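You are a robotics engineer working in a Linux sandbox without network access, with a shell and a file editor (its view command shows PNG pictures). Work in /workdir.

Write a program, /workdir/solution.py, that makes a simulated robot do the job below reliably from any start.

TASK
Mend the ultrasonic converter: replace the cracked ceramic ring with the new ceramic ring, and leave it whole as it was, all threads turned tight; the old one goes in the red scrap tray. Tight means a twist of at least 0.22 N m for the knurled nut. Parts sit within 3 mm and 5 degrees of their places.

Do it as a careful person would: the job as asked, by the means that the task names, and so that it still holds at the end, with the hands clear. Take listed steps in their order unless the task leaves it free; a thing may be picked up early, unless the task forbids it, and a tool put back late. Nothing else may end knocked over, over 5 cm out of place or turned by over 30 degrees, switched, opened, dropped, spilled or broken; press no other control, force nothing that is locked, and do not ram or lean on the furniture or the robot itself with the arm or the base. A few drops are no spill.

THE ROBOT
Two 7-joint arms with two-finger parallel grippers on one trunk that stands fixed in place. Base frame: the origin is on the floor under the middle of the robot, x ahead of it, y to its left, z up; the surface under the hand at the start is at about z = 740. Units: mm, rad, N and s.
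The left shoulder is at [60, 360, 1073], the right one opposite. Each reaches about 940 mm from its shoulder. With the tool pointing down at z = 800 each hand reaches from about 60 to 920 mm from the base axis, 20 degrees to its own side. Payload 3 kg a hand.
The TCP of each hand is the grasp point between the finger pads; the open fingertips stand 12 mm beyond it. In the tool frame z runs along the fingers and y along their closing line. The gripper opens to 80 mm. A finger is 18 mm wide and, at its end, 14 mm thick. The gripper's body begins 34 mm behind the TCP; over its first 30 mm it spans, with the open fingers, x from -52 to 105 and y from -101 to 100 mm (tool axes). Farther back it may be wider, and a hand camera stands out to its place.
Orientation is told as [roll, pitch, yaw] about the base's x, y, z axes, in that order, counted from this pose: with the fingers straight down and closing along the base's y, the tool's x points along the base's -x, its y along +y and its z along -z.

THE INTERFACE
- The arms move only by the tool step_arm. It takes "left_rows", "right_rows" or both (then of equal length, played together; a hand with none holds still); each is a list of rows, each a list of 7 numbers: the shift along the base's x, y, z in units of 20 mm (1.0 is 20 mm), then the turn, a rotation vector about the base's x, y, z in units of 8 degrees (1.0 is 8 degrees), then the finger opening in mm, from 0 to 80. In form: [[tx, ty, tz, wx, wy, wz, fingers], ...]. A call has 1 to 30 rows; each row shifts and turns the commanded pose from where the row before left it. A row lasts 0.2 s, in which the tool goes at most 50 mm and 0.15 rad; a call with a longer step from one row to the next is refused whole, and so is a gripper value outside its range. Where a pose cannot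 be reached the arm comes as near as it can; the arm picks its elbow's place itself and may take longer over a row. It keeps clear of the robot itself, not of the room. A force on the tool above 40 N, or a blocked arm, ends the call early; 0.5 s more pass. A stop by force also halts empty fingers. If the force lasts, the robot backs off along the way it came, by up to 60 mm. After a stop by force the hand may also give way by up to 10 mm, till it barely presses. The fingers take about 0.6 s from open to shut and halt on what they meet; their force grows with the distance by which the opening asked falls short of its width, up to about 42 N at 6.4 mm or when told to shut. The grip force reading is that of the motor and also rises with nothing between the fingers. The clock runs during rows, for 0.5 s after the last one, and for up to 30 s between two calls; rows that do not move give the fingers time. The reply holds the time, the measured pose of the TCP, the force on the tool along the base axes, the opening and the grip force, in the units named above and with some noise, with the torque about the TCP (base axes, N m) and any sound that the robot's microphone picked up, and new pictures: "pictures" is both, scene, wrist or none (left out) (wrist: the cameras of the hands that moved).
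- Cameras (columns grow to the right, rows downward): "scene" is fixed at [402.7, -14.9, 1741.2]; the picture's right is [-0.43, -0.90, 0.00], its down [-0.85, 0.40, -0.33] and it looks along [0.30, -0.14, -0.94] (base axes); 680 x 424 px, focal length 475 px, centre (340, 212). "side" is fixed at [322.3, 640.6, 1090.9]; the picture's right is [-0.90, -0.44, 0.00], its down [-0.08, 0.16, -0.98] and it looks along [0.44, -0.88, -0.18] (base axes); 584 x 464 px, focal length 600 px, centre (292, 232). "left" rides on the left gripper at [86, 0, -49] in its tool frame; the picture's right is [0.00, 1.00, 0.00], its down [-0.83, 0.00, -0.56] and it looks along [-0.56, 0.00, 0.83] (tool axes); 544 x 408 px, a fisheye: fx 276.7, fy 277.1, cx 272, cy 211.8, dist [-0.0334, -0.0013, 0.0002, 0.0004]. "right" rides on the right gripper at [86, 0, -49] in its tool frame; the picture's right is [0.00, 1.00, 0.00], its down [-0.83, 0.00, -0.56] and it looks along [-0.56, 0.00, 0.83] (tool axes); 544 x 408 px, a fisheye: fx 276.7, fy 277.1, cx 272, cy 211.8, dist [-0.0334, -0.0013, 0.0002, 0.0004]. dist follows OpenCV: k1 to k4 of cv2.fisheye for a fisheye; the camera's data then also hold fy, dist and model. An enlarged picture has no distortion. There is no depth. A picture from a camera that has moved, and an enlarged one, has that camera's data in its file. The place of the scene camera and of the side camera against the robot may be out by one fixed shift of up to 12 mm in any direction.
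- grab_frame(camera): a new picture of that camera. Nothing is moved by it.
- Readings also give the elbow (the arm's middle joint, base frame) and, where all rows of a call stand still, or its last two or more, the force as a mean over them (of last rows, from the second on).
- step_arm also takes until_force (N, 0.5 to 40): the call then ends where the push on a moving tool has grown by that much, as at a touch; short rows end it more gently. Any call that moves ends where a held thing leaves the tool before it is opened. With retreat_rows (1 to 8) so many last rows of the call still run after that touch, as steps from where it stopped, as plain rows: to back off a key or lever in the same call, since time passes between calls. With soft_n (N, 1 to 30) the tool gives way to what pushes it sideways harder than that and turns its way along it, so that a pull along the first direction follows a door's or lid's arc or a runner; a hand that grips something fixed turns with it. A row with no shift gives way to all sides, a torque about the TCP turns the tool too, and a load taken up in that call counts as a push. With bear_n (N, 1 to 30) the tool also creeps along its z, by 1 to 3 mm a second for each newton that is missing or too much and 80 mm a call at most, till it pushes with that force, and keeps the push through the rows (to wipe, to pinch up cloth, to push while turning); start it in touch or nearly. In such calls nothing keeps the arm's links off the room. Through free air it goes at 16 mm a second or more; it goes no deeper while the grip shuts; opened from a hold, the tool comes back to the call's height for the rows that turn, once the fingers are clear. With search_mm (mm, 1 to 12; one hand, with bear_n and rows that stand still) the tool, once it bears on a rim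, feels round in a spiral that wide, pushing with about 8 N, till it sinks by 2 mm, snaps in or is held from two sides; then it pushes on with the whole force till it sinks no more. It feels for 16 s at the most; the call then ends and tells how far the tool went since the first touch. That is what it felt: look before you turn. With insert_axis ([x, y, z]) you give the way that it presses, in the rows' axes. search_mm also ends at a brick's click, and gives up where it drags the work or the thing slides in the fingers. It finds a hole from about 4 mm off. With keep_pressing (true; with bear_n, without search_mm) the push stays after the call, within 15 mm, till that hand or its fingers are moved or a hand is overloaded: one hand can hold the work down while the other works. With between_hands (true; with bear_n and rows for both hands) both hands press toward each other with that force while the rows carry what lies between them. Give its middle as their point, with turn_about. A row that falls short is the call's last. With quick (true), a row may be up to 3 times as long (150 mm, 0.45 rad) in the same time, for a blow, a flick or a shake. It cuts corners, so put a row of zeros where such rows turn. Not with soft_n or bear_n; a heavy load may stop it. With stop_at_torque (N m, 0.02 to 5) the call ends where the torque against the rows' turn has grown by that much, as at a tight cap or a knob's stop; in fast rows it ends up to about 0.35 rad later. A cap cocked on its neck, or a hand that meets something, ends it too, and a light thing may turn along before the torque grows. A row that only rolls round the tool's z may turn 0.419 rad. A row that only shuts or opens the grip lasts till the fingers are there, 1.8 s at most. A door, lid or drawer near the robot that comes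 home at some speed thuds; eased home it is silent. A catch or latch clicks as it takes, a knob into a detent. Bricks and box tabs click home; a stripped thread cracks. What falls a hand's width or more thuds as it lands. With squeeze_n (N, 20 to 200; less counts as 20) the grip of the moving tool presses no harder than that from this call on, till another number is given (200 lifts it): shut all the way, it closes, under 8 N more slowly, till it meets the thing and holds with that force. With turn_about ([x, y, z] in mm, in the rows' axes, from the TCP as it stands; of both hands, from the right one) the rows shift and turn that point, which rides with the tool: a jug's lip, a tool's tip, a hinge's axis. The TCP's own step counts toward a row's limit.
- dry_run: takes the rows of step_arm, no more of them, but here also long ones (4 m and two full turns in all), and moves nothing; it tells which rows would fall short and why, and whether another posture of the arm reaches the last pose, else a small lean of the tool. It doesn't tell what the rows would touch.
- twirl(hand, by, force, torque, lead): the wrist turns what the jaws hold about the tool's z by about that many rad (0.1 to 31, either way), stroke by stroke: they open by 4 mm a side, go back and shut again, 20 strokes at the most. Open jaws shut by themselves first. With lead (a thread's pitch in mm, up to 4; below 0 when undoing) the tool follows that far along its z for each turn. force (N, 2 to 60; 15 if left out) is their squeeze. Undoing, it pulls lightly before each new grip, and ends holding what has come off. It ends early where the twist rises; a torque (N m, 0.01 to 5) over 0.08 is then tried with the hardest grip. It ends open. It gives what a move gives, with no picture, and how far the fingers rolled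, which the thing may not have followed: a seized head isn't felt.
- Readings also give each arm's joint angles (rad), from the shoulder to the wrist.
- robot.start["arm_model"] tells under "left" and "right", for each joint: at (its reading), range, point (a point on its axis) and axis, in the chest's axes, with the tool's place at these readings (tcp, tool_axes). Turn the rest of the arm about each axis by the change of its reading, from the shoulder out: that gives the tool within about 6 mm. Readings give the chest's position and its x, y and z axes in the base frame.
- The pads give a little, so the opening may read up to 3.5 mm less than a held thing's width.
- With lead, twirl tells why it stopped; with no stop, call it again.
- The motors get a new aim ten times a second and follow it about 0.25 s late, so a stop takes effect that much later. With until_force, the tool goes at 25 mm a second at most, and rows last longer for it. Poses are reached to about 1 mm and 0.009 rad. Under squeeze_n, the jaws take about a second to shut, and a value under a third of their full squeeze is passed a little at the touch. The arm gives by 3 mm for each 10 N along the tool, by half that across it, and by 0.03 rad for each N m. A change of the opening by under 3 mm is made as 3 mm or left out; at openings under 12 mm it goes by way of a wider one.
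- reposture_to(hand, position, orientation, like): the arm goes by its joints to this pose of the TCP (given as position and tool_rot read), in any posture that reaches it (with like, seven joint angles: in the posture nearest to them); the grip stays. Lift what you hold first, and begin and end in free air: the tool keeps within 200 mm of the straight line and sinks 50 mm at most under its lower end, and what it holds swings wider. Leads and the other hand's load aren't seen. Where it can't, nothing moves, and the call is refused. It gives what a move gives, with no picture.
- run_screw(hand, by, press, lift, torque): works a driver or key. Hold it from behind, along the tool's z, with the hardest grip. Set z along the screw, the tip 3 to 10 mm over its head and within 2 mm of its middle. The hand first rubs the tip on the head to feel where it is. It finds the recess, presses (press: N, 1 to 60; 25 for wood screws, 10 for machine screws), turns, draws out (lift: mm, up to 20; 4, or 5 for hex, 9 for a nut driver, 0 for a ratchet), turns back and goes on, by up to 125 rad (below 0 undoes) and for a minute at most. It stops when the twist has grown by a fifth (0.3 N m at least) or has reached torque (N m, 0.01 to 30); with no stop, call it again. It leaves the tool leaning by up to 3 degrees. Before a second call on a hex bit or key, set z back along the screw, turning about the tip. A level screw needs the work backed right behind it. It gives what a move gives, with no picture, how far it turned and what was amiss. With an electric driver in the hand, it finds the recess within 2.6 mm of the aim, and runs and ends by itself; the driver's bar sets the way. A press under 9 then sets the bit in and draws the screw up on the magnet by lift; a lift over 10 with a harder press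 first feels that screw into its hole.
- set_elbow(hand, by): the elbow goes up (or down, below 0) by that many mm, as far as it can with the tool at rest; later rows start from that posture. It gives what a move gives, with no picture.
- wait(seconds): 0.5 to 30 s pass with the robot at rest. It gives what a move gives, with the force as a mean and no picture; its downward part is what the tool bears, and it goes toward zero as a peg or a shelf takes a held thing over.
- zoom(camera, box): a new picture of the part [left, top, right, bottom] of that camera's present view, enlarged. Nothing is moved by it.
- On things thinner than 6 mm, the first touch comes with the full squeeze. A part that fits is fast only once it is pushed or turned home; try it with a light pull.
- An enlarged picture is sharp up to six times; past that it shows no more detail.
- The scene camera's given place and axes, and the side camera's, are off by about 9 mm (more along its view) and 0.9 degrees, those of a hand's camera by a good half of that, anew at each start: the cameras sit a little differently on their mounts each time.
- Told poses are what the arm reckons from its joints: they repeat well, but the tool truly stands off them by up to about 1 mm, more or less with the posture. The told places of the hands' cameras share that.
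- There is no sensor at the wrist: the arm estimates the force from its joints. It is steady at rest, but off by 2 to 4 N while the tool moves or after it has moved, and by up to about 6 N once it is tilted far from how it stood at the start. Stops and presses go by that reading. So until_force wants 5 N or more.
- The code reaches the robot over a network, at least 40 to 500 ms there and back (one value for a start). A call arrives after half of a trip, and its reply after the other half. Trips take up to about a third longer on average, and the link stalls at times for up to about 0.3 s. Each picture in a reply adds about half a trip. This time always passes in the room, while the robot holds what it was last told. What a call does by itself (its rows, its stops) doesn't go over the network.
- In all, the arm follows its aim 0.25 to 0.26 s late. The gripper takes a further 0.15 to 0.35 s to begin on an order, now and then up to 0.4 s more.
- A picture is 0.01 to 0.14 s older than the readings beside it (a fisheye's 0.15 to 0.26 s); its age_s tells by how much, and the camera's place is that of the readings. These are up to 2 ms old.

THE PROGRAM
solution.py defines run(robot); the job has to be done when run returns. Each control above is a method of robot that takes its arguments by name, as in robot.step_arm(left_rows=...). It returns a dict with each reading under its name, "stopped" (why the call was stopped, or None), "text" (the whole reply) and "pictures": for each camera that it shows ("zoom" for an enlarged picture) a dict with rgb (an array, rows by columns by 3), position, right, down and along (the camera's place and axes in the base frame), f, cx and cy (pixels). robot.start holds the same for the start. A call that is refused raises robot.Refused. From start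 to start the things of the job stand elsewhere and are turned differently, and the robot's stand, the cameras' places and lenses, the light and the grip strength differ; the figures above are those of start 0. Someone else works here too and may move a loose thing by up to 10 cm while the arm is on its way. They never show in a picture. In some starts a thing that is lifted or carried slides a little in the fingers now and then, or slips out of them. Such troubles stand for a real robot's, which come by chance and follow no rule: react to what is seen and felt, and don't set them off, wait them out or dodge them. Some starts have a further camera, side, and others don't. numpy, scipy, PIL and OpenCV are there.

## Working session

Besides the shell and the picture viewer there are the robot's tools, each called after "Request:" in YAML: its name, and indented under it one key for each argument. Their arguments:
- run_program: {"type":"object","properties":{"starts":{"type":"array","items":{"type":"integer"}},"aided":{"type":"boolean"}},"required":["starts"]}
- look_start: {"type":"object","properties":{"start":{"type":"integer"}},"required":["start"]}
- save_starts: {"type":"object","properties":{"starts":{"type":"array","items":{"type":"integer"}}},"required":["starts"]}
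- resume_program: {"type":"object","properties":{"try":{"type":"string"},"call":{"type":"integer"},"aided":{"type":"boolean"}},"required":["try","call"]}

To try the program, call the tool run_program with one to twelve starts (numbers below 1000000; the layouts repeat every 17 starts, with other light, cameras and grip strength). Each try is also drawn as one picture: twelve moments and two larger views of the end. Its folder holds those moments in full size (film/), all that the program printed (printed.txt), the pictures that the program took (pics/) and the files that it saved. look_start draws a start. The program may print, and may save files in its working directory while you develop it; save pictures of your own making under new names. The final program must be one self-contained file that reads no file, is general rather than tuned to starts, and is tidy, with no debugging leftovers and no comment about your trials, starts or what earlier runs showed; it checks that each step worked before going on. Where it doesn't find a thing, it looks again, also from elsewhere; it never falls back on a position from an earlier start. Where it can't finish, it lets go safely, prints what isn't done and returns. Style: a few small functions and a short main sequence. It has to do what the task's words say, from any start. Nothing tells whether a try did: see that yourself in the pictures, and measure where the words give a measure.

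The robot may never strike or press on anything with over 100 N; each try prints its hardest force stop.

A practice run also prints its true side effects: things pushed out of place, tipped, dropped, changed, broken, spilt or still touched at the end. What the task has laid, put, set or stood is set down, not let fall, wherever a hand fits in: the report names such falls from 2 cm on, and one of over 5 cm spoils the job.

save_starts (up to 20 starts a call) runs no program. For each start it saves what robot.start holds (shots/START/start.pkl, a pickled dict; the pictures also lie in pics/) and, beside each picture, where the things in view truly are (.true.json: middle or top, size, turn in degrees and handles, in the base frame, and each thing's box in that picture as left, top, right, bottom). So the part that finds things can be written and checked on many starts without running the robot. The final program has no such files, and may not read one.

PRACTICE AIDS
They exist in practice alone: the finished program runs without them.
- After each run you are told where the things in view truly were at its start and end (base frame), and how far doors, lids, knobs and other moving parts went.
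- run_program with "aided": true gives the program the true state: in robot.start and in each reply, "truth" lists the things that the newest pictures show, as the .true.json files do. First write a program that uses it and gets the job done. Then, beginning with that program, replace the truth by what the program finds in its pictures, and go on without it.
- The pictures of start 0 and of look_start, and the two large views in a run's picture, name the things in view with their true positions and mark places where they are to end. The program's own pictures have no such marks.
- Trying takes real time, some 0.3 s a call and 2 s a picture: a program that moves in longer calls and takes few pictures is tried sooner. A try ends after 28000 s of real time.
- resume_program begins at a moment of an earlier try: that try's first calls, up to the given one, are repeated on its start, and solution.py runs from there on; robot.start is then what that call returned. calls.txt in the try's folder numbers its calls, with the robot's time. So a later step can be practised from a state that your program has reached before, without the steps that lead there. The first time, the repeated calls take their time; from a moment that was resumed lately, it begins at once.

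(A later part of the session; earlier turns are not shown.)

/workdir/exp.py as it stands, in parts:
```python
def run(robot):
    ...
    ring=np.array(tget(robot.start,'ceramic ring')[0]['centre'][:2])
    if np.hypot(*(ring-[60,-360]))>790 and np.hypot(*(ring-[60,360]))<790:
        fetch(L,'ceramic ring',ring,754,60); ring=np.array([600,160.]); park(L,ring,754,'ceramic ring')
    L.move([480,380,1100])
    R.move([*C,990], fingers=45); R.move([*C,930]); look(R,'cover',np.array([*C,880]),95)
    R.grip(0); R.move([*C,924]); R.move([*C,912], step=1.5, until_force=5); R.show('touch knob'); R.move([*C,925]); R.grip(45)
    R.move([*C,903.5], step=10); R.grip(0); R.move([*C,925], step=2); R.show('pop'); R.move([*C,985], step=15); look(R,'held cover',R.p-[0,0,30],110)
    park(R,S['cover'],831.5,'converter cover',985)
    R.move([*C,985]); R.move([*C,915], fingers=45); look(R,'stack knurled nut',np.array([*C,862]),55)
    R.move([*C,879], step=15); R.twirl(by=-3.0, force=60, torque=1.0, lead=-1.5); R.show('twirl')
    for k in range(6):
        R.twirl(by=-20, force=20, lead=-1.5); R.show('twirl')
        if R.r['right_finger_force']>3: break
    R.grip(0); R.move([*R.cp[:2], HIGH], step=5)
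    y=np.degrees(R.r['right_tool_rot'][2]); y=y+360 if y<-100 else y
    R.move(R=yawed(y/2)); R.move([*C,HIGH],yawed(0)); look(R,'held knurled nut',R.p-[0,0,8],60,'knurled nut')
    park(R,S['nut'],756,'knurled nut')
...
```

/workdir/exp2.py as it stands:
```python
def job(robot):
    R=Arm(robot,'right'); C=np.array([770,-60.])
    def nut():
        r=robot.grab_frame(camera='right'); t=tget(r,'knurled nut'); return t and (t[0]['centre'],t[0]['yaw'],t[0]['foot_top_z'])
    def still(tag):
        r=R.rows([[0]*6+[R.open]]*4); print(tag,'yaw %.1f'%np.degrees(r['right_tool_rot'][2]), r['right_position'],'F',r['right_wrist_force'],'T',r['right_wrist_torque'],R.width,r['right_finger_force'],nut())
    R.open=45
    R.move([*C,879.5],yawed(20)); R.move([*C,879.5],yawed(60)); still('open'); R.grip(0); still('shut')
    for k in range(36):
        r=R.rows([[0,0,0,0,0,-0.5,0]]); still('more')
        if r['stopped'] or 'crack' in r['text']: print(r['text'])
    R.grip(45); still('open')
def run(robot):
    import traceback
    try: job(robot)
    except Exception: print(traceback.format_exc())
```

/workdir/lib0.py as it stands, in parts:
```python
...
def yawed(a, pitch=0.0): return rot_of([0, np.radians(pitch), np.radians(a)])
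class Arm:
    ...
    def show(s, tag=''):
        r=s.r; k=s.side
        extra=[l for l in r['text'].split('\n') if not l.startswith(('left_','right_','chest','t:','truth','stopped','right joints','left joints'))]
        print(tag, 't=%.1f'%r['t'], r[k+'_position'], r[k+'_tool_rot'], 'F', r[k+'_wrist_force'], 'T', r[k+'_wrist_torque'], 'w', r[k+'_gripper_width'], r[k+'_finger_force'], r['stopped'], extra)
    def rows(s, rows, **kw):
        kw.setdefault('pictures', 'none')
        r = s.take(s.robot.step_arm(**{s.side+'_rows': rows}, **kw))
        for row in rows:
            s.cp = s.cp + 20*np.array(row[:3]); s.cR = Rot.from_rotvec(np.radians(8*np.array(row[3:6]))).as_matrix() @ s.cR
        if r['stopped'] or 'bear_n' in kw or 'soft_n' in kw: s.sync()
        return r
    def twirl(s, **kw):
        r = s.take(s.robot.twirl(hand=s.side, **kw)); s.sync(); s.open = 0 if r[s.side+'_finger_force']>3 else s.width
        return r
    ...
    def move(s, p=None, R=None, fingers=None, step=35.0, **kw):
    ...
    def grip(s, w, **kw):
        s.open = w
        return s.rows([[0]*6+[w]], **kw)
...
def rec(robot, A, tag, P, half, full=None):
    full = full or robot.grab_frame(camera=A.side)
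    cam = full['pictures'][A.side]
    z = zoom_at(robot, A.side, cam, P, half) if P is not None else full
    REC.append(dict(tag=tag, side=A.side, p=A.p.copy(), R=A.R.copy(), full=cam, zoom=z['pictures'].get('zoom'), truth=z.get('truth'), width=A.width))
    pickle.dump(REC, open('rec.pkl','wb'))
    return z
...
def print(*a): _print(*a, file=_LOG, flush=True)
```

```bash
cd /workdir && cut -c1-200 runs/017_start0/log.txt | grep -v '^    None'
```

```text
open yaw 60.0 [770.0, -59.4, 880.8] F [0.6, 1.1, 0.4] T [-0.23, -0.03, -0.11] 45.1 0.0 ([770.0, -60.0, 871.0], 125.0, [864.0, 878.0])
shut yaw 60.0 [770.4, -59.5, 880.8] F [0.9, 0.3, 1.8] T [-0.17, 0.01, -0.09] 29.0 42.2 ([770.0, -60.0, 871.0], 125.0, [864.0, 878.0])
more yaw 55.9 [770.4, -59.6, 880.8] F [0.1, 0.5, 1.3] T [-0.31, 0.01, -0.09] 29.0 41.5 ([770.0, -60.0, 871.0], 121.0, [864.0, 878.0])
more yaw 52.0 [770.5, -59.6, 880.8] F [1.4, -0.4, -0.6] T [-0.07, -0.15, -0.08] 29.0 42.1 ([770.0, -60.0, 871.0], 117.0, [864.0, 878.0])
more yaw 47.9 [770.5, -59.7, 880.8] F [3.5, 0.4, 0.6] T [-0.16, 0.0, -0.1] 29.0 41.8 ([770.0, -60.0, 871.0], 113.0, [864.0, 878.0])
more yaw 44.0 [770.6, -59.8, 880.8] F [2.3, -0.9, 0.7] T [-0.04, -0.01, -0.08] 29.0 42.1 ([770.0, -60.0, 871.0], 109.0, [864.0, 878.0])
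more yaw 40.0 [770.6, -59.8, 880.8] F [1.2, -0.7, -0.8] T [0.0, 0.12, 0.02] 29.0 42.2 ([770.0, -60.0, 871.0], 105.0, [864.0, 878.0])
more yaw 36.3 [770.8, -60.1, 880.6] F [3.2, -0.4, -0.1] T [-0.01, 0.16, -0.11] 28.9 42.2 ([770.0, -60.0, 871.0], 101.0, [864.0, 878.0])
more yaw 32.2 [770.8, -60.1, 880.6] F [2.9, -1.7, 0.2] T [-0.02, 0.11, -0.06] 28.9 41.8 ([770.0, -60.0, 871.0], 98.0, [864.0, 878.0])
more yaw 28.2 [770.5, -60.4, 880.7] F [2.8, -0.9, 0.8] T [-0.22, 0.01, 0.1] 28.9 41.9 ([770.0, -60.0, 871.0], 95.0, [864.0, 878.0])
more yaw 23.8 [770.0, -60.6, 880.7] F [2.1, -2.7, 1.0] T [-0.33, 0.03, -0.04] 28.5 42.4 ([770.0, -60.0, 871.0], 95.0, [864.0, 878.0])
more yaw 20.2 [770.4, -60.4, 880.6] F [2.6, -3.2, 1.7] T [-0.6, 0.07, 0.04] 28.4 42.3 ([770.0, -60.0, 871.0], 94.0, [864.0, 878.0])
more yaw 16.4 [770.5, -60.4, 880.6] F [0.4, -2.9, 0.8] T [-0.48, 0.09, -0.06] 28.4 41.6 ([770.0, -60.0, 871.0], 91.0, [864.0, 878.0])
more yaw 12.4 [770.8, -60.4, 880.6] F [1.9, -3.0, 0.3] T [-0.26, 0.2, -0.09] 28.4 42.3 ([770.0, -60.0, 871.0], 88.0, [864.0, 878.0])
more yaw 8.4 [770.8, -60.5, 880.6] F [2.7, -3.3, 2.3] T [0.07, 0.01, 0.14] 28.4 41.5 ([770.0, -60.0, 871.0], 85.0, [864.0, 878.0])
more yaw 4.7 [770.8, -60.5, 880.6] F [0.4, -3.2, 0.7] T [-0.51, 0.12, 0.11] 28.5 42.1 ([770.0, -60.0, 871.0], 83.0, [864.0, 878.0])
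more yaw 0.8 [770.6, -60.6, 880.6] F [2.6, -4.1, 1.2] T [0.29, 0.05, 0.09] 28.6 42.0 ([770.0, -60.0, 871.0], 82.0, [864.0, 878.0])
more yaw -3.5 [770.3, -60.7, 880.5] F [-0.1, -4.4, 1.8] T [-0.2, -0.01, -0.03] 29.0 42.0 ([770.0, -60.0, 871.0], 82.0, [864.0, 878.0])
more yaw -7.8 [770.0, -60.8, 880.3] F [3.1, -2.7, 1.5] T [0.12, 0.2, 0.08] 29.1 42.3 ([770.0, -60.0, 871.0], 81.0, [864.0, 878.0])
more yaw -11.8 [770.3, -60.9, 880.3] F [0.7, -3.5, 2.0] T [-0.2, 0.32, -0.12] 29.0 41.6 ([770.0, -60.0, 871.0], 81.0, [864.0, 878.0])
more yaw -15.9 [770.0, -60.8, 880.3] F [-0.1, -3.5, 0.4] T [0.16, 0.17, -0.04] 28.8 42.2 ([770.0, -60.0, 871.0], 81.0, [864.0, 878.0])
more yaw -20.2 [770.5, -61.0, 880.3] F [0.3, -3.8, 0.7] T [-0.31, -0.08, -0.2] 28.5 42.5 ([770.0, -60.0, 871.0], 81.0, [864.0, 878.0])
more yaw -23.8 [769.9, -60.7, 880.2] F [-2.3, -2.1, 1.5] T [-0.54, 0.15, -0.12] 28.4 42.3 ([770.0, -60.0, 871.0], 81.0, [864.0, 878.0])
more yaw -27.4 [770.2, -60.9, 880.2] F [-0.7, -3.1, 1.2] T [-0.16, 0.2, 0.12] 28.5 41.4 ([770.0, -60.0, 871.0], 81.0, [864.0, 878.0])
more yaw -31.4 [769.8, -60.6, 880.2] F [-1.9, -2.6, 0.4] T [-0.09, -0.1, 0.14] 28.7 42.0 ([770.0, -60.0, 871.0], 80.0, [864.0, 878.0])
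more yaw -35.5 [769.9, -60.7, 880.1] F [-2.7, -4.1, 2.1] T [-0.34, 0.14, 0.08] 29.0 42.2 ([770.0, -60.0, 871.0], 80.0, [864.0, 878.0])
more yaw -39.5 [770.1, -60.7, 880.1] F [-2.9, -5.3, 2.0] T [0.22, -0.28, 0.16] 29.1 41.8 ([770.0, -60.0, 871.0], 80.0, [864.0, 878.0])
more yaw -44.0 [770.1, -60.8, 880.0] F [0.4, -3.6, 0.1] T [-0.45, 0.39, 0.03] 29.0 42.2 ([770.0, -60.0, 871.0], 79.0, [864.0, 878.0])
more yaw -48.0 [769.9, -60.6, 879.9] F [-2.8, -2.7, 1.4] T [-0.39, 0.21, -0.08] 28.8 41.5 ([770.0, -60.0, 871.0], 79.0, [864.0, 878.0])
more yaw -52.0 [769.8, -60.3, 879.9] F [-1.8, -3.6, 0.9] T [0.0, -0.09, -0.05] 28.5 42.5 ([770.0, -60.0, 871.0], 80.0, [864.0, 878.0])
more yaw -55.5 [769.1, -59.4, 880.0] F [-2.9, -1.7, 1.3] T [-0.47, 0.34, 0.13] 28.4 42.0 ([770.0, -60.0, 871.0], 79.0, [864.0, 878.0])
more yaw -59.5 [769.4, -59.8, 880.0] F [-1.9, -2.2, 1.7] T [-0.32, 0.63, 0.52] 28.5 42.4 ([770.0, -60.0, 871.0], 79.0, [864.0, 878.0])
more yaw -63.4 [769.3, -59.6, 880.0] F [-1.8, -0.6, -0.3] T [-0.22, 0.39, 0.28] 28.7 42.2 ([770.0, -60.0, 871.0], 78.0, [864.0, 878.0])
more yaw -67.6 [769.3, -59.3, 880.2] F [-0.4, 1.3, -0.6] T [-0.3, 0.6, 0.15] 29.0 41.8 ([770.0, -60.0, 871.0], 78.0, [864.0, 878.0])
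more yaw -71.6 [769.8, -60.2, 880.2] F [-1.4, -0.1, -0.8] T [-0.23, 0.14, 0.03] 29.1 42.5 ([770.0, -60.0, 871.0], 78.0, [864.0, 878.0])
more yaw -75.9 [769.9, -60.3, 880.2] F [-2.7, -2.2, -0.5] T [-0.04, 0.16, -0.22] 29.0 41.9 ([770.0, -60.0, 871.0], 78.0, [864.0, 878.0])
more yaw -79.7 [769.9, -60.0, 880.2] F [-3.0, -1.1, 1.0] T [-0.21, 0.28, -0.23] 28.8 41.7 ([770.0, -60.0, 871.0], 78.0, [864.0, 878.0])
more yaw -84.1 [769.9, -59.8, 880.2] F [-1.3, 0.5, 1.5] T [-0.12, 0.16, -0.22] 28.5 41.7 ([770.0, -60.0, 871.0], 78.0, [864.0, 878.0])
open yaw -84.2 [769.9, -59.8, 880.3] F [-1.2, 0.7, 0.7] T [-0.09, -0.15, -0.1] 44.5 0.1 ([770.0, -60.0, 871.0], 78.0, [864.0, 878.0])
```

```bash
cd /workdir && python3 - <<'E'
import pickle
R=pickle.load(open('runs/014_start0/rec.pkl','rb'))
for r in R:
    if r['tag']=='stack knurled nut':
        for t in r['truth']: print(t)
s=open('exp2.py').read()
i=s.index("    R.move([*C,879.5],yawed(20))"); j=s.index("def run(")
s=s[:i]+"""    def allp():
        r=robot.grab_frame(camera='right'); return [(t['name'][:9],t['yaw']) for t in r['truth'] if 'centre' in t and abs(t['centre'][0]-770)<6 and abs(t['centre'][1]+60)<6]
    R.move([*C,879.5],yawed(20)); R.move([*C,879.5],yawed(90))
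    for tq in (0.3,0.3,0.5,0.5):
        r=R.twirl(by=3, force=60, lead=1.5, torque=tq); R.show('twirl %g'%tq); print(allp())
    for speed,st in ((0.5,0.5),(1,0.5),(2,0.5),(0.5,0.8),(1,0.8),(2,0.8),(2.9,2)):
        R.grip(45); R.move([*C,879.5],yawed(20)); R.move([*C,879.5],yawed(90)); R.grip(0); t0=R.r['right_wrist_torque']
        r=R.rows([[0,0,0,0,0,-speed,0]]*int(12/speed), stop_at_torque=st); print(speed,st,t0); R.show('roll'); print(allp())
    R.grip(45)
"""+s[j:]
open('exp2.py','w').write(s)
E
cat lib0.py exp2.py > solution.py
```

```text
{'name': 'ceramic ring', 'centre': [771.0, -59.0, 832.0], 'size': [38.0, 38.0, 8.0], 'yaw': -71.0, 'tilt': 0, 'foot_top_z': [828.0, 836.0]}
{'name': 'copper electrode', 'centre': [767.0, -60.0, 845.0], 'size': [44.0, 38.0, 18.0], 'yaw': 177.0, 'tilt': 0, 'foot_top_z': [836.0, 854.0]}
{'name': 'ceramic ring', 'centre': [770.0, -60.0, 842.0], 'size': [38.0, 38.0, 8.0], 'yaw': -91.0, 'tilt': 0, 'foot_top_z': [838.0, 846.0]}
{'name': 'steel back block', 'centre': [770.0, -59.0, 855.0], 'size': [38.0, 38.0, 18.0], 'yaw': -92.0, 'tilt': 0, 'foot_top_z': [846.0, 864.0]}
{'name': 'knurled nut', 'centre': [770.0, -60.0, 871.0], 'size': [30.0, 30.0, 14.0], 'yaw': 86.0, 'tilt': 0, 'foot_top_z': [864.0, 878.0]}
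{'name': 'converter cover', 'centre': [771.0, -459.0, 787.0], 'size': [58.0, 58.0, 94.0], 'yaw': -90.0, 'tilt': 0, 'foot_top_z': [740.0, 834.0]}
{'name': 'cracked ceramic ring', 'centre': [710.0, -250.0, 748.0], 'size': [38.0, 38.0, 8.0], 'yaw': -91.0, 'tilt': 0, 'foot_top_z': [744.0, 752.0]}
{'name': 'red scrap tray', 'top': [710.0, -250.0, 744.0], 'size': [116.0, 86.0], 'yaw': -90.0}
{'name': 'scrap tray', 'centre': [710.0, -250.0, 755.0], 'size': [130.0, 100.0, 30.0], 'yaw': -90.0, 'tilt': 0, 'foot_top_z': [740.0, 770.0]}
{'name': 'leaflet', 'centre': [1066.0, -151.0, 873.0], 'size': [420.0, 193.0, 265.0], 'yaw': -87.0, 'tilt': 0, 'foot_top_z': [740.0, 1005.0]}
```

Request:
resume_program:
  try: "016_start0"
  call: 324
  aided: true

```text
start 0: the program ran to its end; ended at 823 s after 53 calls; force stops 0; side effects: none; picture: runs/018_start0/film.png
truly, at the start (base frame, mm): ceramic ring middle [671.0, 67.0, 744.0], turned -70.0 degrees; converter cover middle [770.0, -60.0, 859.0], turned -90.0 degrees; red scrap tray top [710.0, -250.0, 744.0], turned -90.0 degrees
truly, at the end (base frame, mm): ceramic ring middle [771.0, -59.0, 832.0], turned -72.0 degrees; copper electrode middle [767.0, -60.0, 845.0], turned 176.0 degrees; ceramic ring middle [770.0, -60.0, 842.0], turned -93.0 degrees; steel back block middle [770.0, -59.0, 855.0], turned -94.0 degrees; knurled nut middle [770.0, -60.0, 871.0], turned 75.0 degrees; converter cover middle [771.0, -459.0, 787.0], turned -90.0 degrees; cracked ceramic ring middle [710.0, -250.0, 748.0], turned -91.0 degrees; red scrap tray top [710.0, -250.0, 744.0], turned -90.0 degrees; scrap tray middle [710.0, -250.0, 755.0], turned -90.0 degrees; leaflet middle [1066.0, -151.0, 873.0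], turned -87.0 degrees
```

```bash
cd /workdir && cut -c1-330 runs/018_start0/log.txt | grep -v '^    None'
```

```text
twirl 0.3 t=702.0 [769.9, -60.0, 879.3] [0.0, 0.005, 1.319] F [1.0, -0.5, 0.4] T [-0.14, 0.12, -0.11] w 45.4 0.1 the twist at the wrist rose to the torque asked for ['fingers rolled: 0.541', 'strokes: 2']
[('ceramic r', -71.0), ('copper el', 178.0), ('ceramic r', -90.0), ('steel bac', -90.0), ('knurled n', 91.0)]
twirl 0.3 t=715.2 [770.0, -60.0, 879.2] [0.002, 0.003, 1.237] F [0.0, 0.3, -0.8] T [-0.17, -0.01, -0.05] w 44.4 0.0 the twist at the wrist rose to the torque asked for ['fingers rolled: 0.017', 'strokes: 2']
[('ceramic r', -71.0), ('copper el', 178.0), ('ceramic r', -90.0), ('steel bac', -90.0), ('knurled n', 85.0)]
twirl 0.5 t=728.2 [770.1, -60.1, 879.2] [0.002, 0.004, 1.14] F [-0.6, 0.7, 0.5] T [-0.28, -0.21, -0.12] w 44.5 0.0 the twist at the wrist rose to the torque asked for ['fingers rolled: 0.017', 'strokes: 2']
[('ceramic r', -71.0), ('copper el', 178.0), ('ceramic r', -90.0), ('steel bac', -90.0), ('knurled n', 82.0)]
twirl 0.5 t=746.9 [769.8, -60.8, 878.9] [0.0, 0.002, 0.241] F [-1.3, -0.4, 0.0] T [-0.19, -0.15, -0.01] w 43.9 0.1 None ['fingers rolled: 3.002', 'strokes: 3']
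[('ceramic r', -71.0), ('copper el', 178.0), ('ceramic r', -91.0), ('steel bac', -91.0), ('knurled n', 81.0)]
0.5 0.5 [-0.16, 0.52, -0.03]
roll t=760.0 [770.3, -60.6, 879.3] [0.0, -0.003, 0.045] F [-1.1, -0.9, 0.8] T [-0.29, 0.2, -0.01] w 28.5 40.7 stopped in row 24 (right hand): the torque grew by the amount asked; the commanded pose is now the measured one []
[('ceramic r', -71.0), ('copper el', 177.0), ('ceramic r', -91.0), ('steel bac', -92.0), ('knurled n', 80.0)]
1 0.5 [-0.28, -0.16, 0.17]
roll t=771.0 [769.9, -60.8, 880.0] [0.0, -0.003, -0.094] F [0.9, -2.2, 0.4] T [-0.18, -0.08, 0.29] w 28.9 42.3 None []
[('ceramic r', -71.0), ('copper el', 177.0), ('ceramic r', -92.0), ('steel bac', -92.0), ('knurled n', 79.0)]
2 0.5 [-0.13, -0.15, 0.05]
roll t=780.6 [770.4, -60.5, 879.6] [-0.002, -0.004, -0.093] F [3.5, -0.7, -1.5] T [-0.27, -0.01, 0.35] w 28.9 42.1 None []
[('ceramic r', -72.0), ('copper el', 177.0), ('ceramic r', -92.0), ('steel bac', -92.0), ('knurled n', 78.0)]
0.5 0.8 [-0.18, 0.1, 0.05]
roll t=792.3 [770.1, -60.5, 879.5] [0.0, -0.002, 0.499] F [0.9, -0.1, -0.3] T [-0.14, 0.17, 0.07] w 28.5 42.3 stopped in row 17 (right hand): the torque grew by the amount asked; the commanded pose is now the measured one []
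[('ceramic r', -72.0), ('copper el', 176.0), ('ceramic r', -92.0), ('steel bac', -93.0), ('knurled n', 77.0)]
1 0.8 [-0.32, -0.1, -0.19]
roll t=803.3 [769.8, -60.7, 879.3] [0.0, -0.003, -0.086] F [-2.8, -2.4, 1.1] T [-0.23, -0.16, 0.55] w 28.8 41.9 None []
[('ceramic r', -72.0), ('copper el', 176.0), ('ceramic r', -93.0), ('steel bac', -93.0), ('knurled n', 76.0)]
2 0.8 [-0.15, -0.2, -0.08]
roll t=812.6 [770.1, -60.7, 879.1] [0.0, -0.002, -0.087] F [0.7, -2.2, 1.2] T [-0.44, 0.22, 0.3] w 28.7 41.7 None []
[('ceramic r', -72.0), ('copper el', 176.0), ('ceramic r', -93.0), ('steel bac', -94.0), ('knurled n', 76.0)]
2.9 2 [-0.12, -0.06, -0.05]
roll t=821.9 [770.1, -60.4, 879.2] [-0.002, 0.0, -0.035] F [-1.7, -3.2, 1.8] T [-0.12, -0.04, 0.37] w 28.5 41.8 None []
[('ceramic r', -72.0), ('copper el', 176.0), ('ceramic r', -93.0), ('steel bac', -94.0), ('knurled n', 75.0)]
```

```bash
cd /workdir && grep -A3 -E 'touch knob' runs/013_start1/log.txt runs/013_start11/log.txt | cut -c1-330; grep -A3 'LOOK held knurled' runs/013_start7/log.txt | cut -c1-400; python3 - <<'E'
import json,numpy as np
for i in range(17):
    T={}
    for c in ('scene','left','right'):
        for t in json.load(open(f'shots/{i}/pics/000_{c}.true.json'))['things']: T[t['name']]=t
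    r=np.array(T['ceramic ring']['centre'][:2]); c=np.array(T['converter cover']['centre'][:2])
    print(i, c, 'ring',r,'dR %.0f dL %.0f dC %.0f'%(np.hypot(*(r-[60,-360])),np.hypot(*(r-[60,360])),np.hypot(*(r-c))), 'tray',T['red scrap tray']['top'][:2],T['red scrap tray']['yaw'], [k for k in T if k not in('ceramic ring','converter cover','red scrap tray')])
E
```

```text
runs/013_start1/log.txt:touch knob t=42.8 [770.1, -60.3, 918.1] [0.0, 0.0, 0.002] F [-2.4, -1.5, 0.8] T [0.23, -0.2, 0.03] w 0.0 26.6 stopped in row 7 (right hand): the force on the tool changed by as much as was asked; the commanded pose now lies on the row's line, as far along as the tool got []
runs/013_start1/log.txt-pop t=51.6 [770.0, -60.0, 925.3] [0.0, 0.0, 0.002] F [-1.8, -1.1, 0.2] T [0.04, -0.17, -0.1] w 0.0 35.2 stopped in row 11 (right hand): the held thing left the tool; the commanded pose is now the measured one ['heard: pop']
runs/013_start1/log.txt-down converter cover t=62.9 [770.0, -459.8, 825.8] [0.0, 0.0, 0.002] F [-2.9, -2.3, 1.4] T [0.17, -0.25, 0.11] w 0.0 34.7 None []
runs/013_start1/log.txt-   LOOK parked converter cover [ 770. -460.  824.] ([770.0, -60.0, 860.0], -90.0, 0)
--
runs/013_start11/log.txt:touch knob t=35.0 [770.5, -59.9, 918.2] [-0.002, 0.0, 0.0] F [-1.9, 0.4, 1.8] T [0.03, -0.26, 0.1] w 0.0 30.8 stopped in row 7 (right hand): the force on the tool changed by as much as was asked; the commanded pose now lies on the row's line, as far along as the tool got []
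runs/013_start11/log.txt-pop t=42.4 [769.5, -60.2, 926.1] [-0.002, 0.0, 0.0] F [0.2, 0.9, 1.0] T [-0.05, 0.03, 0.02] w 20.1 0.0 None ['heard: pop']
runs/013_start11/log.txt-down converter cover t=50.9 [769.6, -459.9, 825.9] [-0.002, 0.0, 0.0] F [-1.1, 0.2, 0.7] T [0.07, -0.26, 0.1] w 0.0 27.3 None []
runs/013_start11/log.txt-   LOOK parked converter cover [ 770. -460.  824.] ([770.0, -60.0, 860.0], -92.0, 0)
   LOOK held knurled nut [769.  -9. 917.] ([770.0, -9.0, 916.0], 84.0, 0)
down knurled nut t=271.5 [609.5, -130.0, 752.2] [-0.002, 0.005, 0.003] F [-0.2, -0.5, 1.0] T [0.0, -0.21, 0.0] w 0.0 31.6 stopped in row 26 (right hand): the force on the tool changed by as much as was asked; the commanded pose now lies on the row's line, as far along as the tool got []
   LOOK parked knurled nut [ 610. -130.  748.] ([607.0, -88.0, 747.0], -64.0, 180)
   LOOK stack steel back block [770. -10. 852.] ([770.0, -10.0, 855.0], -90.0, 0)
0 [770. -60.] ring [671.  67.] dR 745 dL 678 dC 161 tray [710.0, -250.0] -90.0 []
1 [770. -60.] ring [776. 141.] dR 874 dL 749 dC 201 tray [710.0, -250.0] -90.0 ['scrap tray']
2 [770. -60.] ring [739.  90.] dR 815 dL 731 dC 153 tray [710.0, -250.0] -90.0 []
3 [770. -10.] ring [669. 180.] dR 814 dL 635 dC 215 tray [710.0, -200.0] -90.0 ['scrap tray']
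4 [ 770. -160.] ring [819. -30.] dR 828 dL 853 dC 139 tray [710.0, -350.0] -90.0 []
5 [770. -60.] ring [741.  93.] dR 818 dL 731 dC 156 tray [710.0, -250.0] -90.0 []
6 [770. -60.] ring [696. 144.] dR 811 dL 672 dC 217 tray [640.0, -3.0] 30.0 []
7 [770. -10.] ring [777. 212.] dR 917 dL 732 dC 222 tray [710.0, -200.0] -90.0 ['scrap tray']
8 [770. -60.] ring [766.  77.] dR 830 dL 761 dC 137 tray [710.0, -250.0] -90.0 ['scrap tray']
9 [770. -10.] ring [651. 210.] dR 821 dL 610 dC 250 tray [710.0, -200.0] -90.0 ['scrap tray']
10 [770. -10.] ring [743. 110.] dR 829 dL 727 dC 123 tray [710.0, -200.0] -90.0 ['scrap tray']
11 [770. -60.] ring [772. 114.] dR 855 dL 753 dC 174 tray [710.0, -250.0] -90.0 ['scrap tray']
12 [770. -60.] ring [664. -63.] dR 673 dL 737 dC 106 tray [710.0, -250.0] -90.0 []
13 [770. -60.] ring [672.  85.] dR 757 dL 671 dC 175 tray [710.0, -250.0] -90.0 ['scrap tray']
14 [770. -60.] ring [645. 116.] dR 754 dL 634 dC 216 tray [710.0, -250.0] -90.0 ['scrap tray']
15 [770. -60.] ring [692.  71.] dR 765 dL 695 dC 152 tray [710.0, -250.0] -90.0 ['scrap tray']
16 [770. -60.] ring [721.  54.] dR 780 dL 728 dC 124 tray [710.0, -250.0] -90.0 ['scrap tray']
```

```bash
cd /workdir && for s in 0 5 8 13 14; do echo "== $s"; python3 - <<E
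import pickle
R=pickle.load(open('runs/013_start$s/rec.pkl','rb'))
for r in R:
    if 'ceramic' in r['tag'] and 'table' not in r['tag'] or 'electrode' in r['tag']:
        print(r['tag'], [(t['name'][:5],t['centre'],t['yaw'],t['tilt']) for t in r['truth'] if ('ring' in t['name'] or 'elec' in t['name']) and t['centre'][1]<0])
E
done 2>&1 | sed 's/\.0//g' | cut -c1-200; for s in 5 8 13 14; do grep -n 'LOOK stack ceramic' -A1 runs/013_start$s/log.txt | cut -c1-100; done
```

```text
== 0
stack ceramic ring [('coppe', [767, -60, 845], -180, 0), ('ceram', [770, -60, 842], -90, 0), ('crack', [770, -60, 832], -90, 0)]
lifted ceramic ring [('coppe', [767, -59, 845], 178, 0), ('ceram', [770, -59, 851], -90, 0), ('crack', [770, -61, 832], -91, 0)]
wiggled ceramic ring [('coppe', [767, -59, 845], 178, 0), ('ceram', [770, -60, 852], -90, 0), ('crack', [770, -61, 832], -91, 0)]
held ceramic ring [('coppe', [767, -59, 845], 178, 0), ('ceram', [769, -60, 913], -90, 0), ('crack', [770, -61, 832], -91, 0)]
parked ceramic ring [('ceram', [611, -339, 744], -90, 0)]
stack copper electrode [('coppe', [767, -59, 845], 178, 0), ('ceram', [611, -339, 744], -90, 0), ('crack', [770, -61, 832], -91, 0)]
lifted copper electrode [('coppe', [767, -60, 854], 179, 0), ('crack', [770, -61, 832], -91, 0)]
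wiggled copper electrode [('coppe', [768, -60, 854], 179, 0), ('crack', [770, -61, 832], -91, 0)]
== 5
parked ceramic ring []
stack ceramic ring [('coppe', [767, -60, 845], 180, 0), ('ceram', [770, -60, 842], -90, 0), ('crack', [770, -60, 832], -90, 0)]
lifted ceramic ring [('coppe', [767, -60, 855], -180, 0), ('ceram', [770, -60, 852], -90, 0), ('crack', [770, -60, 842], -90, 0)]
wiggled ceramic ring [('coppe', [767, -59, 855], -180, 0), ('ceram', [770, -59, 852], -90, 0), ('crack', [770, -61, 832], -90, 0)]
held ceramic ring [('coppe', [767, -60, 916], -180, 0), ('ceram', [770, -60, 913], -90, 0), ('crack', [770, -61, 832], -90, 0)]
parked ceramic ring [('coppe', [607, -340, 749], -180, 0), ('ceram', [610, -340, 746], -90, 0)]
stack copper electrode [('coppe', [607, -340, 749], -180, 0), ('ceram', [610, -340, 746], -90, 0), ('crack', [770, -61, 832], -90, 0)]
lifted copper electrode [('coppe', [607, -340, 749], -180, 0), ('ceram', [610, -340, 746], -90, 0), ('crack', [770, -61, 832], -90, 0)]
wiggled copper electrode [('coppe', [607, -340, 749], -180, 0), ('ceram', [610, -340, 746], -90, 0), ('crack', [770, -61, 832], -90, 0)]
== 8
parked ceramic ring []
stack ceramic ring [('coppe', [767, -60, 845], 180, 0), ('ceram', [770, -60, 842], -90, 0), ('crack', [770, -60, 832], -90, 0)]
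lifted ceramic ring [('coppe', [767, -60, 855], -180, 0), ('ceram', [770, -60, 852], -90, 0), ('crack', [770, -60, 842], -90, 0)]
wiggled ceramic ring [('coppe', [767, -60, 855], 180, 0), ('ceram', [770, -60, 852], -90, 0), ('crack', [770, -61, 832], -89, 0)]
held ceramic ring [('coppe', [767, -60, 917], -180, 0), ('ceram', [770, -60, 914], -90, 0), ('crack', [770, -61, 832], -89, 0)]
parked ceramic ring [('coppe', [607, -340, 749], -180, 0), ('ceram', [610, -340, 746], -90, 0)]
stack copper electrode [('coppe', [607, -340, 749], -180, 0), ('ceram', [610, -340, 746], -90, 0), ('crack', [770, -61, 832], -89, 0)]
lifted copper electrode [('coppe', [607, -340, 749], -180, 0), ('ceram', [610, -340, 746], -90, 0), ('crack', [770, -61, 832], -89, 0)]
wiggled copper electrode [('coppe', [607, -340, 749], -180, 0), ('ceram', [610, -340, 746], -90, 0), ('crack', [770, -61, 832], -89, 0)]
== 13
stack ceramic ring [('coppe', [767, -60, 845], -180, 0), ('ceram', [770, -60, 842], -90, 0), ('crack', [770, -60, 832], -90, 0)]
lifted ceramic ring [('coppe', [767, -61, 855], -180, 0), ('ceram', [769, -61, 852], -90, 0), ('crack', [769, -61, 842], -90, 0)]
wiggled ceramic ring [('coppe', [767, -61, 854], -180, 0), ('ceram', [770, -61, 851], -90, 0), ('crack', [770, -61, 841], -90, 0)]
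held ceramic ring [('coppe', [767, -61, 916], -180, 0), ('ceram', [770, -61, 913], -90, 0), ('crack', [769, -60, 832], -91, 0)]
parked ceramic ring [('coppe', [608, -340, 749], -180, 0), ('ceram', [610, -340, 746], -90, 0)]
stack copper electrode [('coppe', [608, -340, 749], -180, 0), ('ceram', [610, -340, 746], -90, 0), ('crack', [769, -60, 832], -91, 0)]
lifted copper electrode [('crack', [769, -60, 832], -91, 0)]
wiggled copper electrode [('crack', [769, -60, 832], -91, 0)]
== 14
stack ceramic ring [('coppe', [767, -60, 845], 180, 0), ('ceram', [770, -60, 842], -90, 0), ('crack', [770, -60, 832], -90, 0)]
lifted ceramic ring [('coppe', [767, -60, 855], 180, 0), ('ceram', [770, -60, 852], -90, 0), ('crack', [770, -60, 842], -90, 0)]
wiggled ceramic ring [('coppe', [767, -60, 855], 180, 0), ('ceram', [770, -60, 852], -90, 0), ('crack', [770, -61, 832], -89, 0)]
held ceramic ring [('coppe', [767, -60, 916], 180, 0), ('ceram', [770, -60, 913], -90, 0), ('crack', [770, -61, 832], -89, 0)]
parked ceramic ring [('coppe', [646, -282, 763], 179, 53), ('ceram', [611, -340, 744], -90, 0)]
stack copper electrode [('coppe', [646, -282, 763], 179, 53), ('ceram', [611, -340, 744], -90, 0), ('crack', [770, -61, 832], -89, 0)]
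lifted copper electrode [('coppe', [646, -282, 763], 179, 53), ('ceram', [611, -340, 744], -90, 0), ('crack', [770, -61, 832], -89, 0)]
wiggled copper electrode [('coppe', [646, -282, 763], 179, 53), ('ceram', [611, -340, 744], -90, 0), ('crack', [770, -61, 832], -89, 0)]
33:   LOOK stack ceramic ring [770. -60. 852.] ([770.0, -60.0, 842.0], -90.0, 0)
34-at ceramic ring t=336.6 [769.8, -59.7, 852.8] [-0.003, 0.004, -0.003] F [1.2, -1.6, 1.7] T [0.08,
36:   LOOK stack ceramic ring [770. -60. 852.] ([770.0, -60.0, 842.0], -90.0, 0)
37-at ceramic ring t=500.3 [769.2, -59.7, 852.4] [-0.002, -0.001, -0.002] F [0.1, -0.3, 0.5] T [-0.0
29:   LOOK stack ceramic ring [770. -60. 852.] ([770.0, -60.0, 842.0], -90.0, 0)
30-at ceramic ring t=333.0 [769.3, -60.3, 853.9] [0.0, -0.004, -0.003] F [-1.1, 1.8, -0.2] T [-0.02,
29:   LOOK stack ceramic ring [770. -60. 852.] ([770.0, -60.0, 842.0], -90.0, 0)
30-at ceramic ring t=287.2 [769.3, -60.6, 852.5] [-0.002, -0.004, -0.005] F [1.3, 0.0, 1.0] T [-0.14
```

```bash
cd /workdir && for s in 5 13 14; do t=$(grep 'at ceramic ring' runs/013_start$s/log.txt | head -1 | sed 's/.*t=\([0-9.]*\).*/\1/'); echo $s $t; grep -B1 " $t s" runs/013_start$s/calls.txt; done
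cat > exp2.py <<'E'
def job(robot):
    R=Arm(robot,'right'); C=np.array([770,-60.])
    def allp(tag):
        r=robot.grab_frame(camera='right'); print(tag,R.r['right_position'],R.r['right_wrist_force'],R.width,[(t['name'][:5],t['centre'],t['yaw']) for t in r['truth'] if 'centre' in t and abs(t['centre'][0]-770)<8 and abs(t['centre'][1]+60)<8])
    R.open=52; R.grip(0); allp('grip')
    z=R.cp[2]
    for lift in (6,12,14,16,18,20,22,25):
        R.move([*C,z+lift],step=4); allp('lift %d'%lift)
        R.rows([[0,a/20,0,0,0,0,0] for a in (2.5,0,-2.5,-2.5,0,2.5)]); allp('  wiggled')
def run(robot):
    import traceback
    try: job(robot)
    except Exception: print(traceback.format_exc())
E
cat lib0.py exp2.py > solution.py
```

```text
5 336.6
106 335.1 s step_arm
107 336.6 s step_arm
13 333.0
88 331.2 s step_arm
89 333.0 s step_arm
14 287.2
88 285.9 s step_arm
89 287.2 s step_arm
```

Request:
resume_program:
  try: "013_start13"
  call: 89
  aided: true

```text
start 13: the program ran to its end; ended at 373 s after 34 calls; force stops 0; side effects: conv ring1 is still touched; picture: runs/019_start13/film.png
truly, at the start (base frame, mm): ceramic ring middle [672.0, 85.0, 744.0], turned 81.0 degrees; converter cover middle [770.0, -60.0, 859.0], turned -90.0 degrees; red scrap tray top [710.0, -250.0, 744.0], turned -90.0 degrees; scrap tray middle [710.0, -250.0, 755.0], turned -90.0 degrees
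truly, at the end (base frame, mm): ceramic ring middle [672.0, 85.0, 744.0], turned 81.0 degrees; copper electrode middle [767.0, -60.0, 845.0], turned 178.0 degrees; ceramic ring middle [771.0, -60.0, 867.0], turned -90.0 degrees; steel back block middle [610.0, -259.0, 749.0], turned -90.0 degrees; knurled nut middle [610.0, -180.0, 747.0], turned -96.0 degrees; converter cover middle [770.0, -459.0, 787.0], turned -90.0 degrees; cracked ceramic ring middle [769.0, -60.0, 832.0], turned -82.0 degrees; red scrap tray top [710.0, -250.0, 744.0], turned -90.0 degrees; scrap tray middle [710.0, -250.0, 755.0], turned -90.0 degrees; leaflet middle [1055.0, -152.0, 873.0], turned -102.0 degrees
```

```bash
cd /workdir && sed 's/\.0\b//g' runs/019_start13/log.txt | cut -c1-200
```

```text
grip [769, -60.8, 853.8] [-0.9, 2.4, 0.2] 37 [('coppe', [767, -60, 845], -180), ('ceram', [770, -60, 842], -90), ('crack', [770, -60, 832], -90)]
lift 6 [770.1, -60.5, 859.9] [-1.1, 1.5, -1.9] 37 [('coppe', [768, -61, 851], -180), ('ceram', [771, -61, 848], -90), ('crack', [771, -61, 838], -90)]
  wiggled [770, -60.5, 860.3] [-0.1, 1.4, -1.4] 37 [('coppe', [768, -60, 851], -180), ('ceram', [771, -60, 848], -90), ('crack', [771, -60, 838], -90)]
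lift 12 [770, -60.6, 865.4] [0.4, 0.8, -2.3] 37 [('coppe', [768, -60, 857], -180), ('ceram', [771, -60, 854], -90), ('crack', [771, -60, 844], -90)]
  wiggled [770.2, -60.7, 865.3] [-1, 0.7, -2.1] 37 [('coppe', [768, -60, 856], -180), ('ceram', [771, -60, 853], -90), ('crack', [771, -60, 843], -90)]
lift 14 [770.2, -60.4, 867.8] [-1.3, 0.6, -1.9] 37 [('coppe', [768, -60, 859], -180), ('ceram', [771, -60, 856], -90), ('crack', [769, -60, 832], -82)]
  wiggled [770.1, -61.2, 868.2] [-1.1, 1.3, -1.3] 37 [('coppe', [768, -61, 859], -180), ('ceram', [771, -61, 856], -90), ('crack', [769, -60, 832], -82)]
lift 16 [770.4, -60.2, 869.8] [-0.8, 0.4, -1.8] 37 [('coppe', [768, -60, 861], -180), ('ceram', [771, -60, 858], -90), ('crack', [769, -60, 832], -82)]
  wiggled [770.3, -60.7, 869.7] [-0.1, 0.6, -1.3] 37 [('coppe', [768, -60, 861], -180), ('ceram', [770, -60, 858], -90), ('crack', [769, -60, 832], -82)]
lift 18 [769.9, -60.3, 871.8] [-0.7, 0.6, -1.1] 37 [('coppe', [768, -60, 863], -180), ('ceram', [770, -60, 860], -90), ('crack', [769, -60, 832], -82)]
  wiggled [770, -60.6, 871.9] [-0.3, 1.1, -1.4] 37 [('coppe', [768, -60, 863], -180), ('ceram', [770, -60, 860], -90), ('crack', [769, -60, 832], -82)]
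lift 20 [770, -60.1, 873.8] [-0.2, 0.5, -2] 37 [('coppe', [768, -60, 865], -180), ('ceram', [770, -60, 862], -90), ('crack', [769, -60, 832], -82)]
  wiggled [770.4, -60.4, 874] [-0.7, 1.5, -1.4] 37 [('coppe', [768, -60, 865], -180), ('ceram', [771, -60, 862], -90), ('crack', [769, -60, 832], -82)]
lift 22 [770.3, -60.4, 875.7] [-0.6, 1.1, -1.7] 37 [('coppe', [768, -60, 866], -180), ('ceram', [771, -60, 863], -90), ('crack', [769, -60, 832], -82)]
  wiggled [770, -60.5, 875.9] [0.1, 0.8, -1.2] 37 [('coppe', [768, -60, 867], -180), ('ceram', [770, -60, 864], -90), ('crack', [769, -60, 832], -82)]
lift 25 [769.8, -60.1, 879] [-0.6, 0.7, -1.9] 37 [('coppe', [768, -60, 870], -180), ('ceram', [770, -60, 867], -90), ('crack', [769, -60, 832], -82)]
  wiggled [769.9, -60.5, 878.6] [-0.4, 1.8, -1.2] 37 [('coppe', [768, -60, 870], -180), ('ceram', [771, -60, 867], -90), ('crack', [769, -60, 832], -82)]
```

```bash
cd /workdir && python3 - <<'E'
s=open('exp2.py').read()
i=s.index("    R.open=52; R.grip(0)"); j=s.index("def run(")
s=s[:i]+"""    R.open=60; R.move([*C,895]); R.move([C[0]-3,C[1],895],yawed(90)); R.move([C[0]-3,C[1],853],step=10); allp('at')
    R.grip(0); allp('squeezed'); R.grip(60); allp('open')
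    R.move([*C,895]); R.move([*C,895],yawed(0)); R.move([*C,853],step=10); R.grip(0); allp('grip')
    z=R.cp[2]
    for lift in (6,12):
        R.move([*C,z+lift],step=4); allp('lift %d'%lift)
    R.move([*C,HIGH]); R.move([610,-340,HIGH]); R.move([610,-340,760]); R.move([610,-340,750],step=2,until_force=5); R.grip(60); R.move([610,-340,HIGH])
    R.move([*C,HIGH],fingers=30); R.move([C[0]-24,C[1],900]); R.move([C[0]-24,C[1],853],step=10); R.grip(0); allp('tab')
    for lift in (6,12,18):
        R.move([C[0]-24,C[1],853+lift],step=4); allp('lift %d'%lift)
HIGH=925
"""+s[j:]
open('exp2.py','w').write(s)
E
cat lib0.py exp2.py > solution.py
```

```text
(no output)
```

Request:
resume_program:
  try: "013_start13"
  call: 89
  aided: true

```text
start 13: the program ran to its end; ended at 389 s after 34 calls; force stops 0; side effects: conv tag is still touched; picture: runs/020_start13/film.png
truly, at the start (base frame, mm): ceramic ring middle [672.0, 85.0, 744.0], turned 81.0 degrees; converter cover middle [770.0, -60.0, 859.0], turned -90.0 degrees; red scrap tray top [710.0, -250.0, 744.0], turned -90.0 degrees; scrap tray middle [710.0, -250.0, 755.0], turned -90.0 degrees
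truly, at the end (base frame, mm): ceramic ring middle [672.0, 85.0, 744.0], turned 81.0 degrees; copper electrode middle [768.0, -60.0, 863.0], turned 179.0 degrees; ceramic ring middle [609.0, -340.0, 744.0], turned -90.0 degrees; steel back block middle [610.0, -259.0, 749.0], turned -90.0 degrees; knurled nut middle [610.0, -180.0, 747.0], turned -96.0 degrees; converter cover middle [770.0, -459.0, 787.0], turned -90.0 degrees; cracked ceramic ring middle [770.0, -60.0, 832.0], turned -90.0 degrees; red scrap tray top [710.0, -250.0, 744.0], turned -90.0 degrees; scrap tray middle [710.0, -250.0, 755.0], turned -90.0 degrees; leaflet middle [1055.0, -152.0, 873.0], turned -102.0 degrees
```

```bash
cd /workdir && sed 's/\.0\b//g' runs/020_start13/log.txt | cut -c1-200
```

```text
at [767.5, -60.4, 853.3] [0.2, 0.9, 0.1] 59.5 [('coppe', [767, -60, 845], -180), ('ceram', [770, -60, 842], -90), ('crack', [770, -60, 832], -90)]
squeezed [767.2, -60.7, 853.6] [1, 1.1, 0.8] 40.3 [('coppe', [768, -60, 845], 180), ('ceram', [769, -60, 843], -90), ('crack', [770, -60, 832], -90)]
open [767.2, -60.7, 853.6] [-0.2, 0.7, 0.1] 60.2 [('coppe', [768, -60, 845], 180), ('ceram', [769, -60, 842], -90), ('crack', [770, -60, 832], -90)]
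grip [770.5, -60.5, 853] [-0.1, 1, -0.7] 37 [('coppe', [768, -60, 845], 180), ('ceram', [769, -60, 842], -90), ('crack', [770, -60, 832], -90)]
lift 6 [770.5, -60.4, 858.9] [-0.4, 0.2, -2.2] 37 [('coppe', [768, -60, 845], 180), ('ceram', [769, -60, 848], -90), ('crack', [770, -60, 832], -90)]
lift 12 [770.3, -60.4, 865.2] [0.7, 1.4, -1.3] 37 [('coppe', [768, -60, 845], 180), ('ceram', [769, -60, 854], -90), ('crack', [770, -60, 832], -90)]
tab [745.7, -60, 853.2] [0.1, 1.8, 0] 11.3 [('coppe', [768, -60, 845], 179), ('crack', [770, -60, 832], -90)]
lift 6 [745.5, -60.2, 858.6] [0.4, 1.1, -0.7] 11.3 [('coppe', [768, -60, 850], 179), ('crack', [770, -60, 832], -90)]
lift 12 [745.6, -60.2, 864.8] [-0.5, 1.8, -1.2] 11.3 [('coppe', [768, -60, 856], 179), ('crack', [770, -60, 832], -90)]
lift 18 [745.7, -60.2, 871.1] [-0.4, 2.1, -0.4] 11.3 [('coppe', [768, -60, 863], 179), ('crack', [770, -60, 832], -90)]
```

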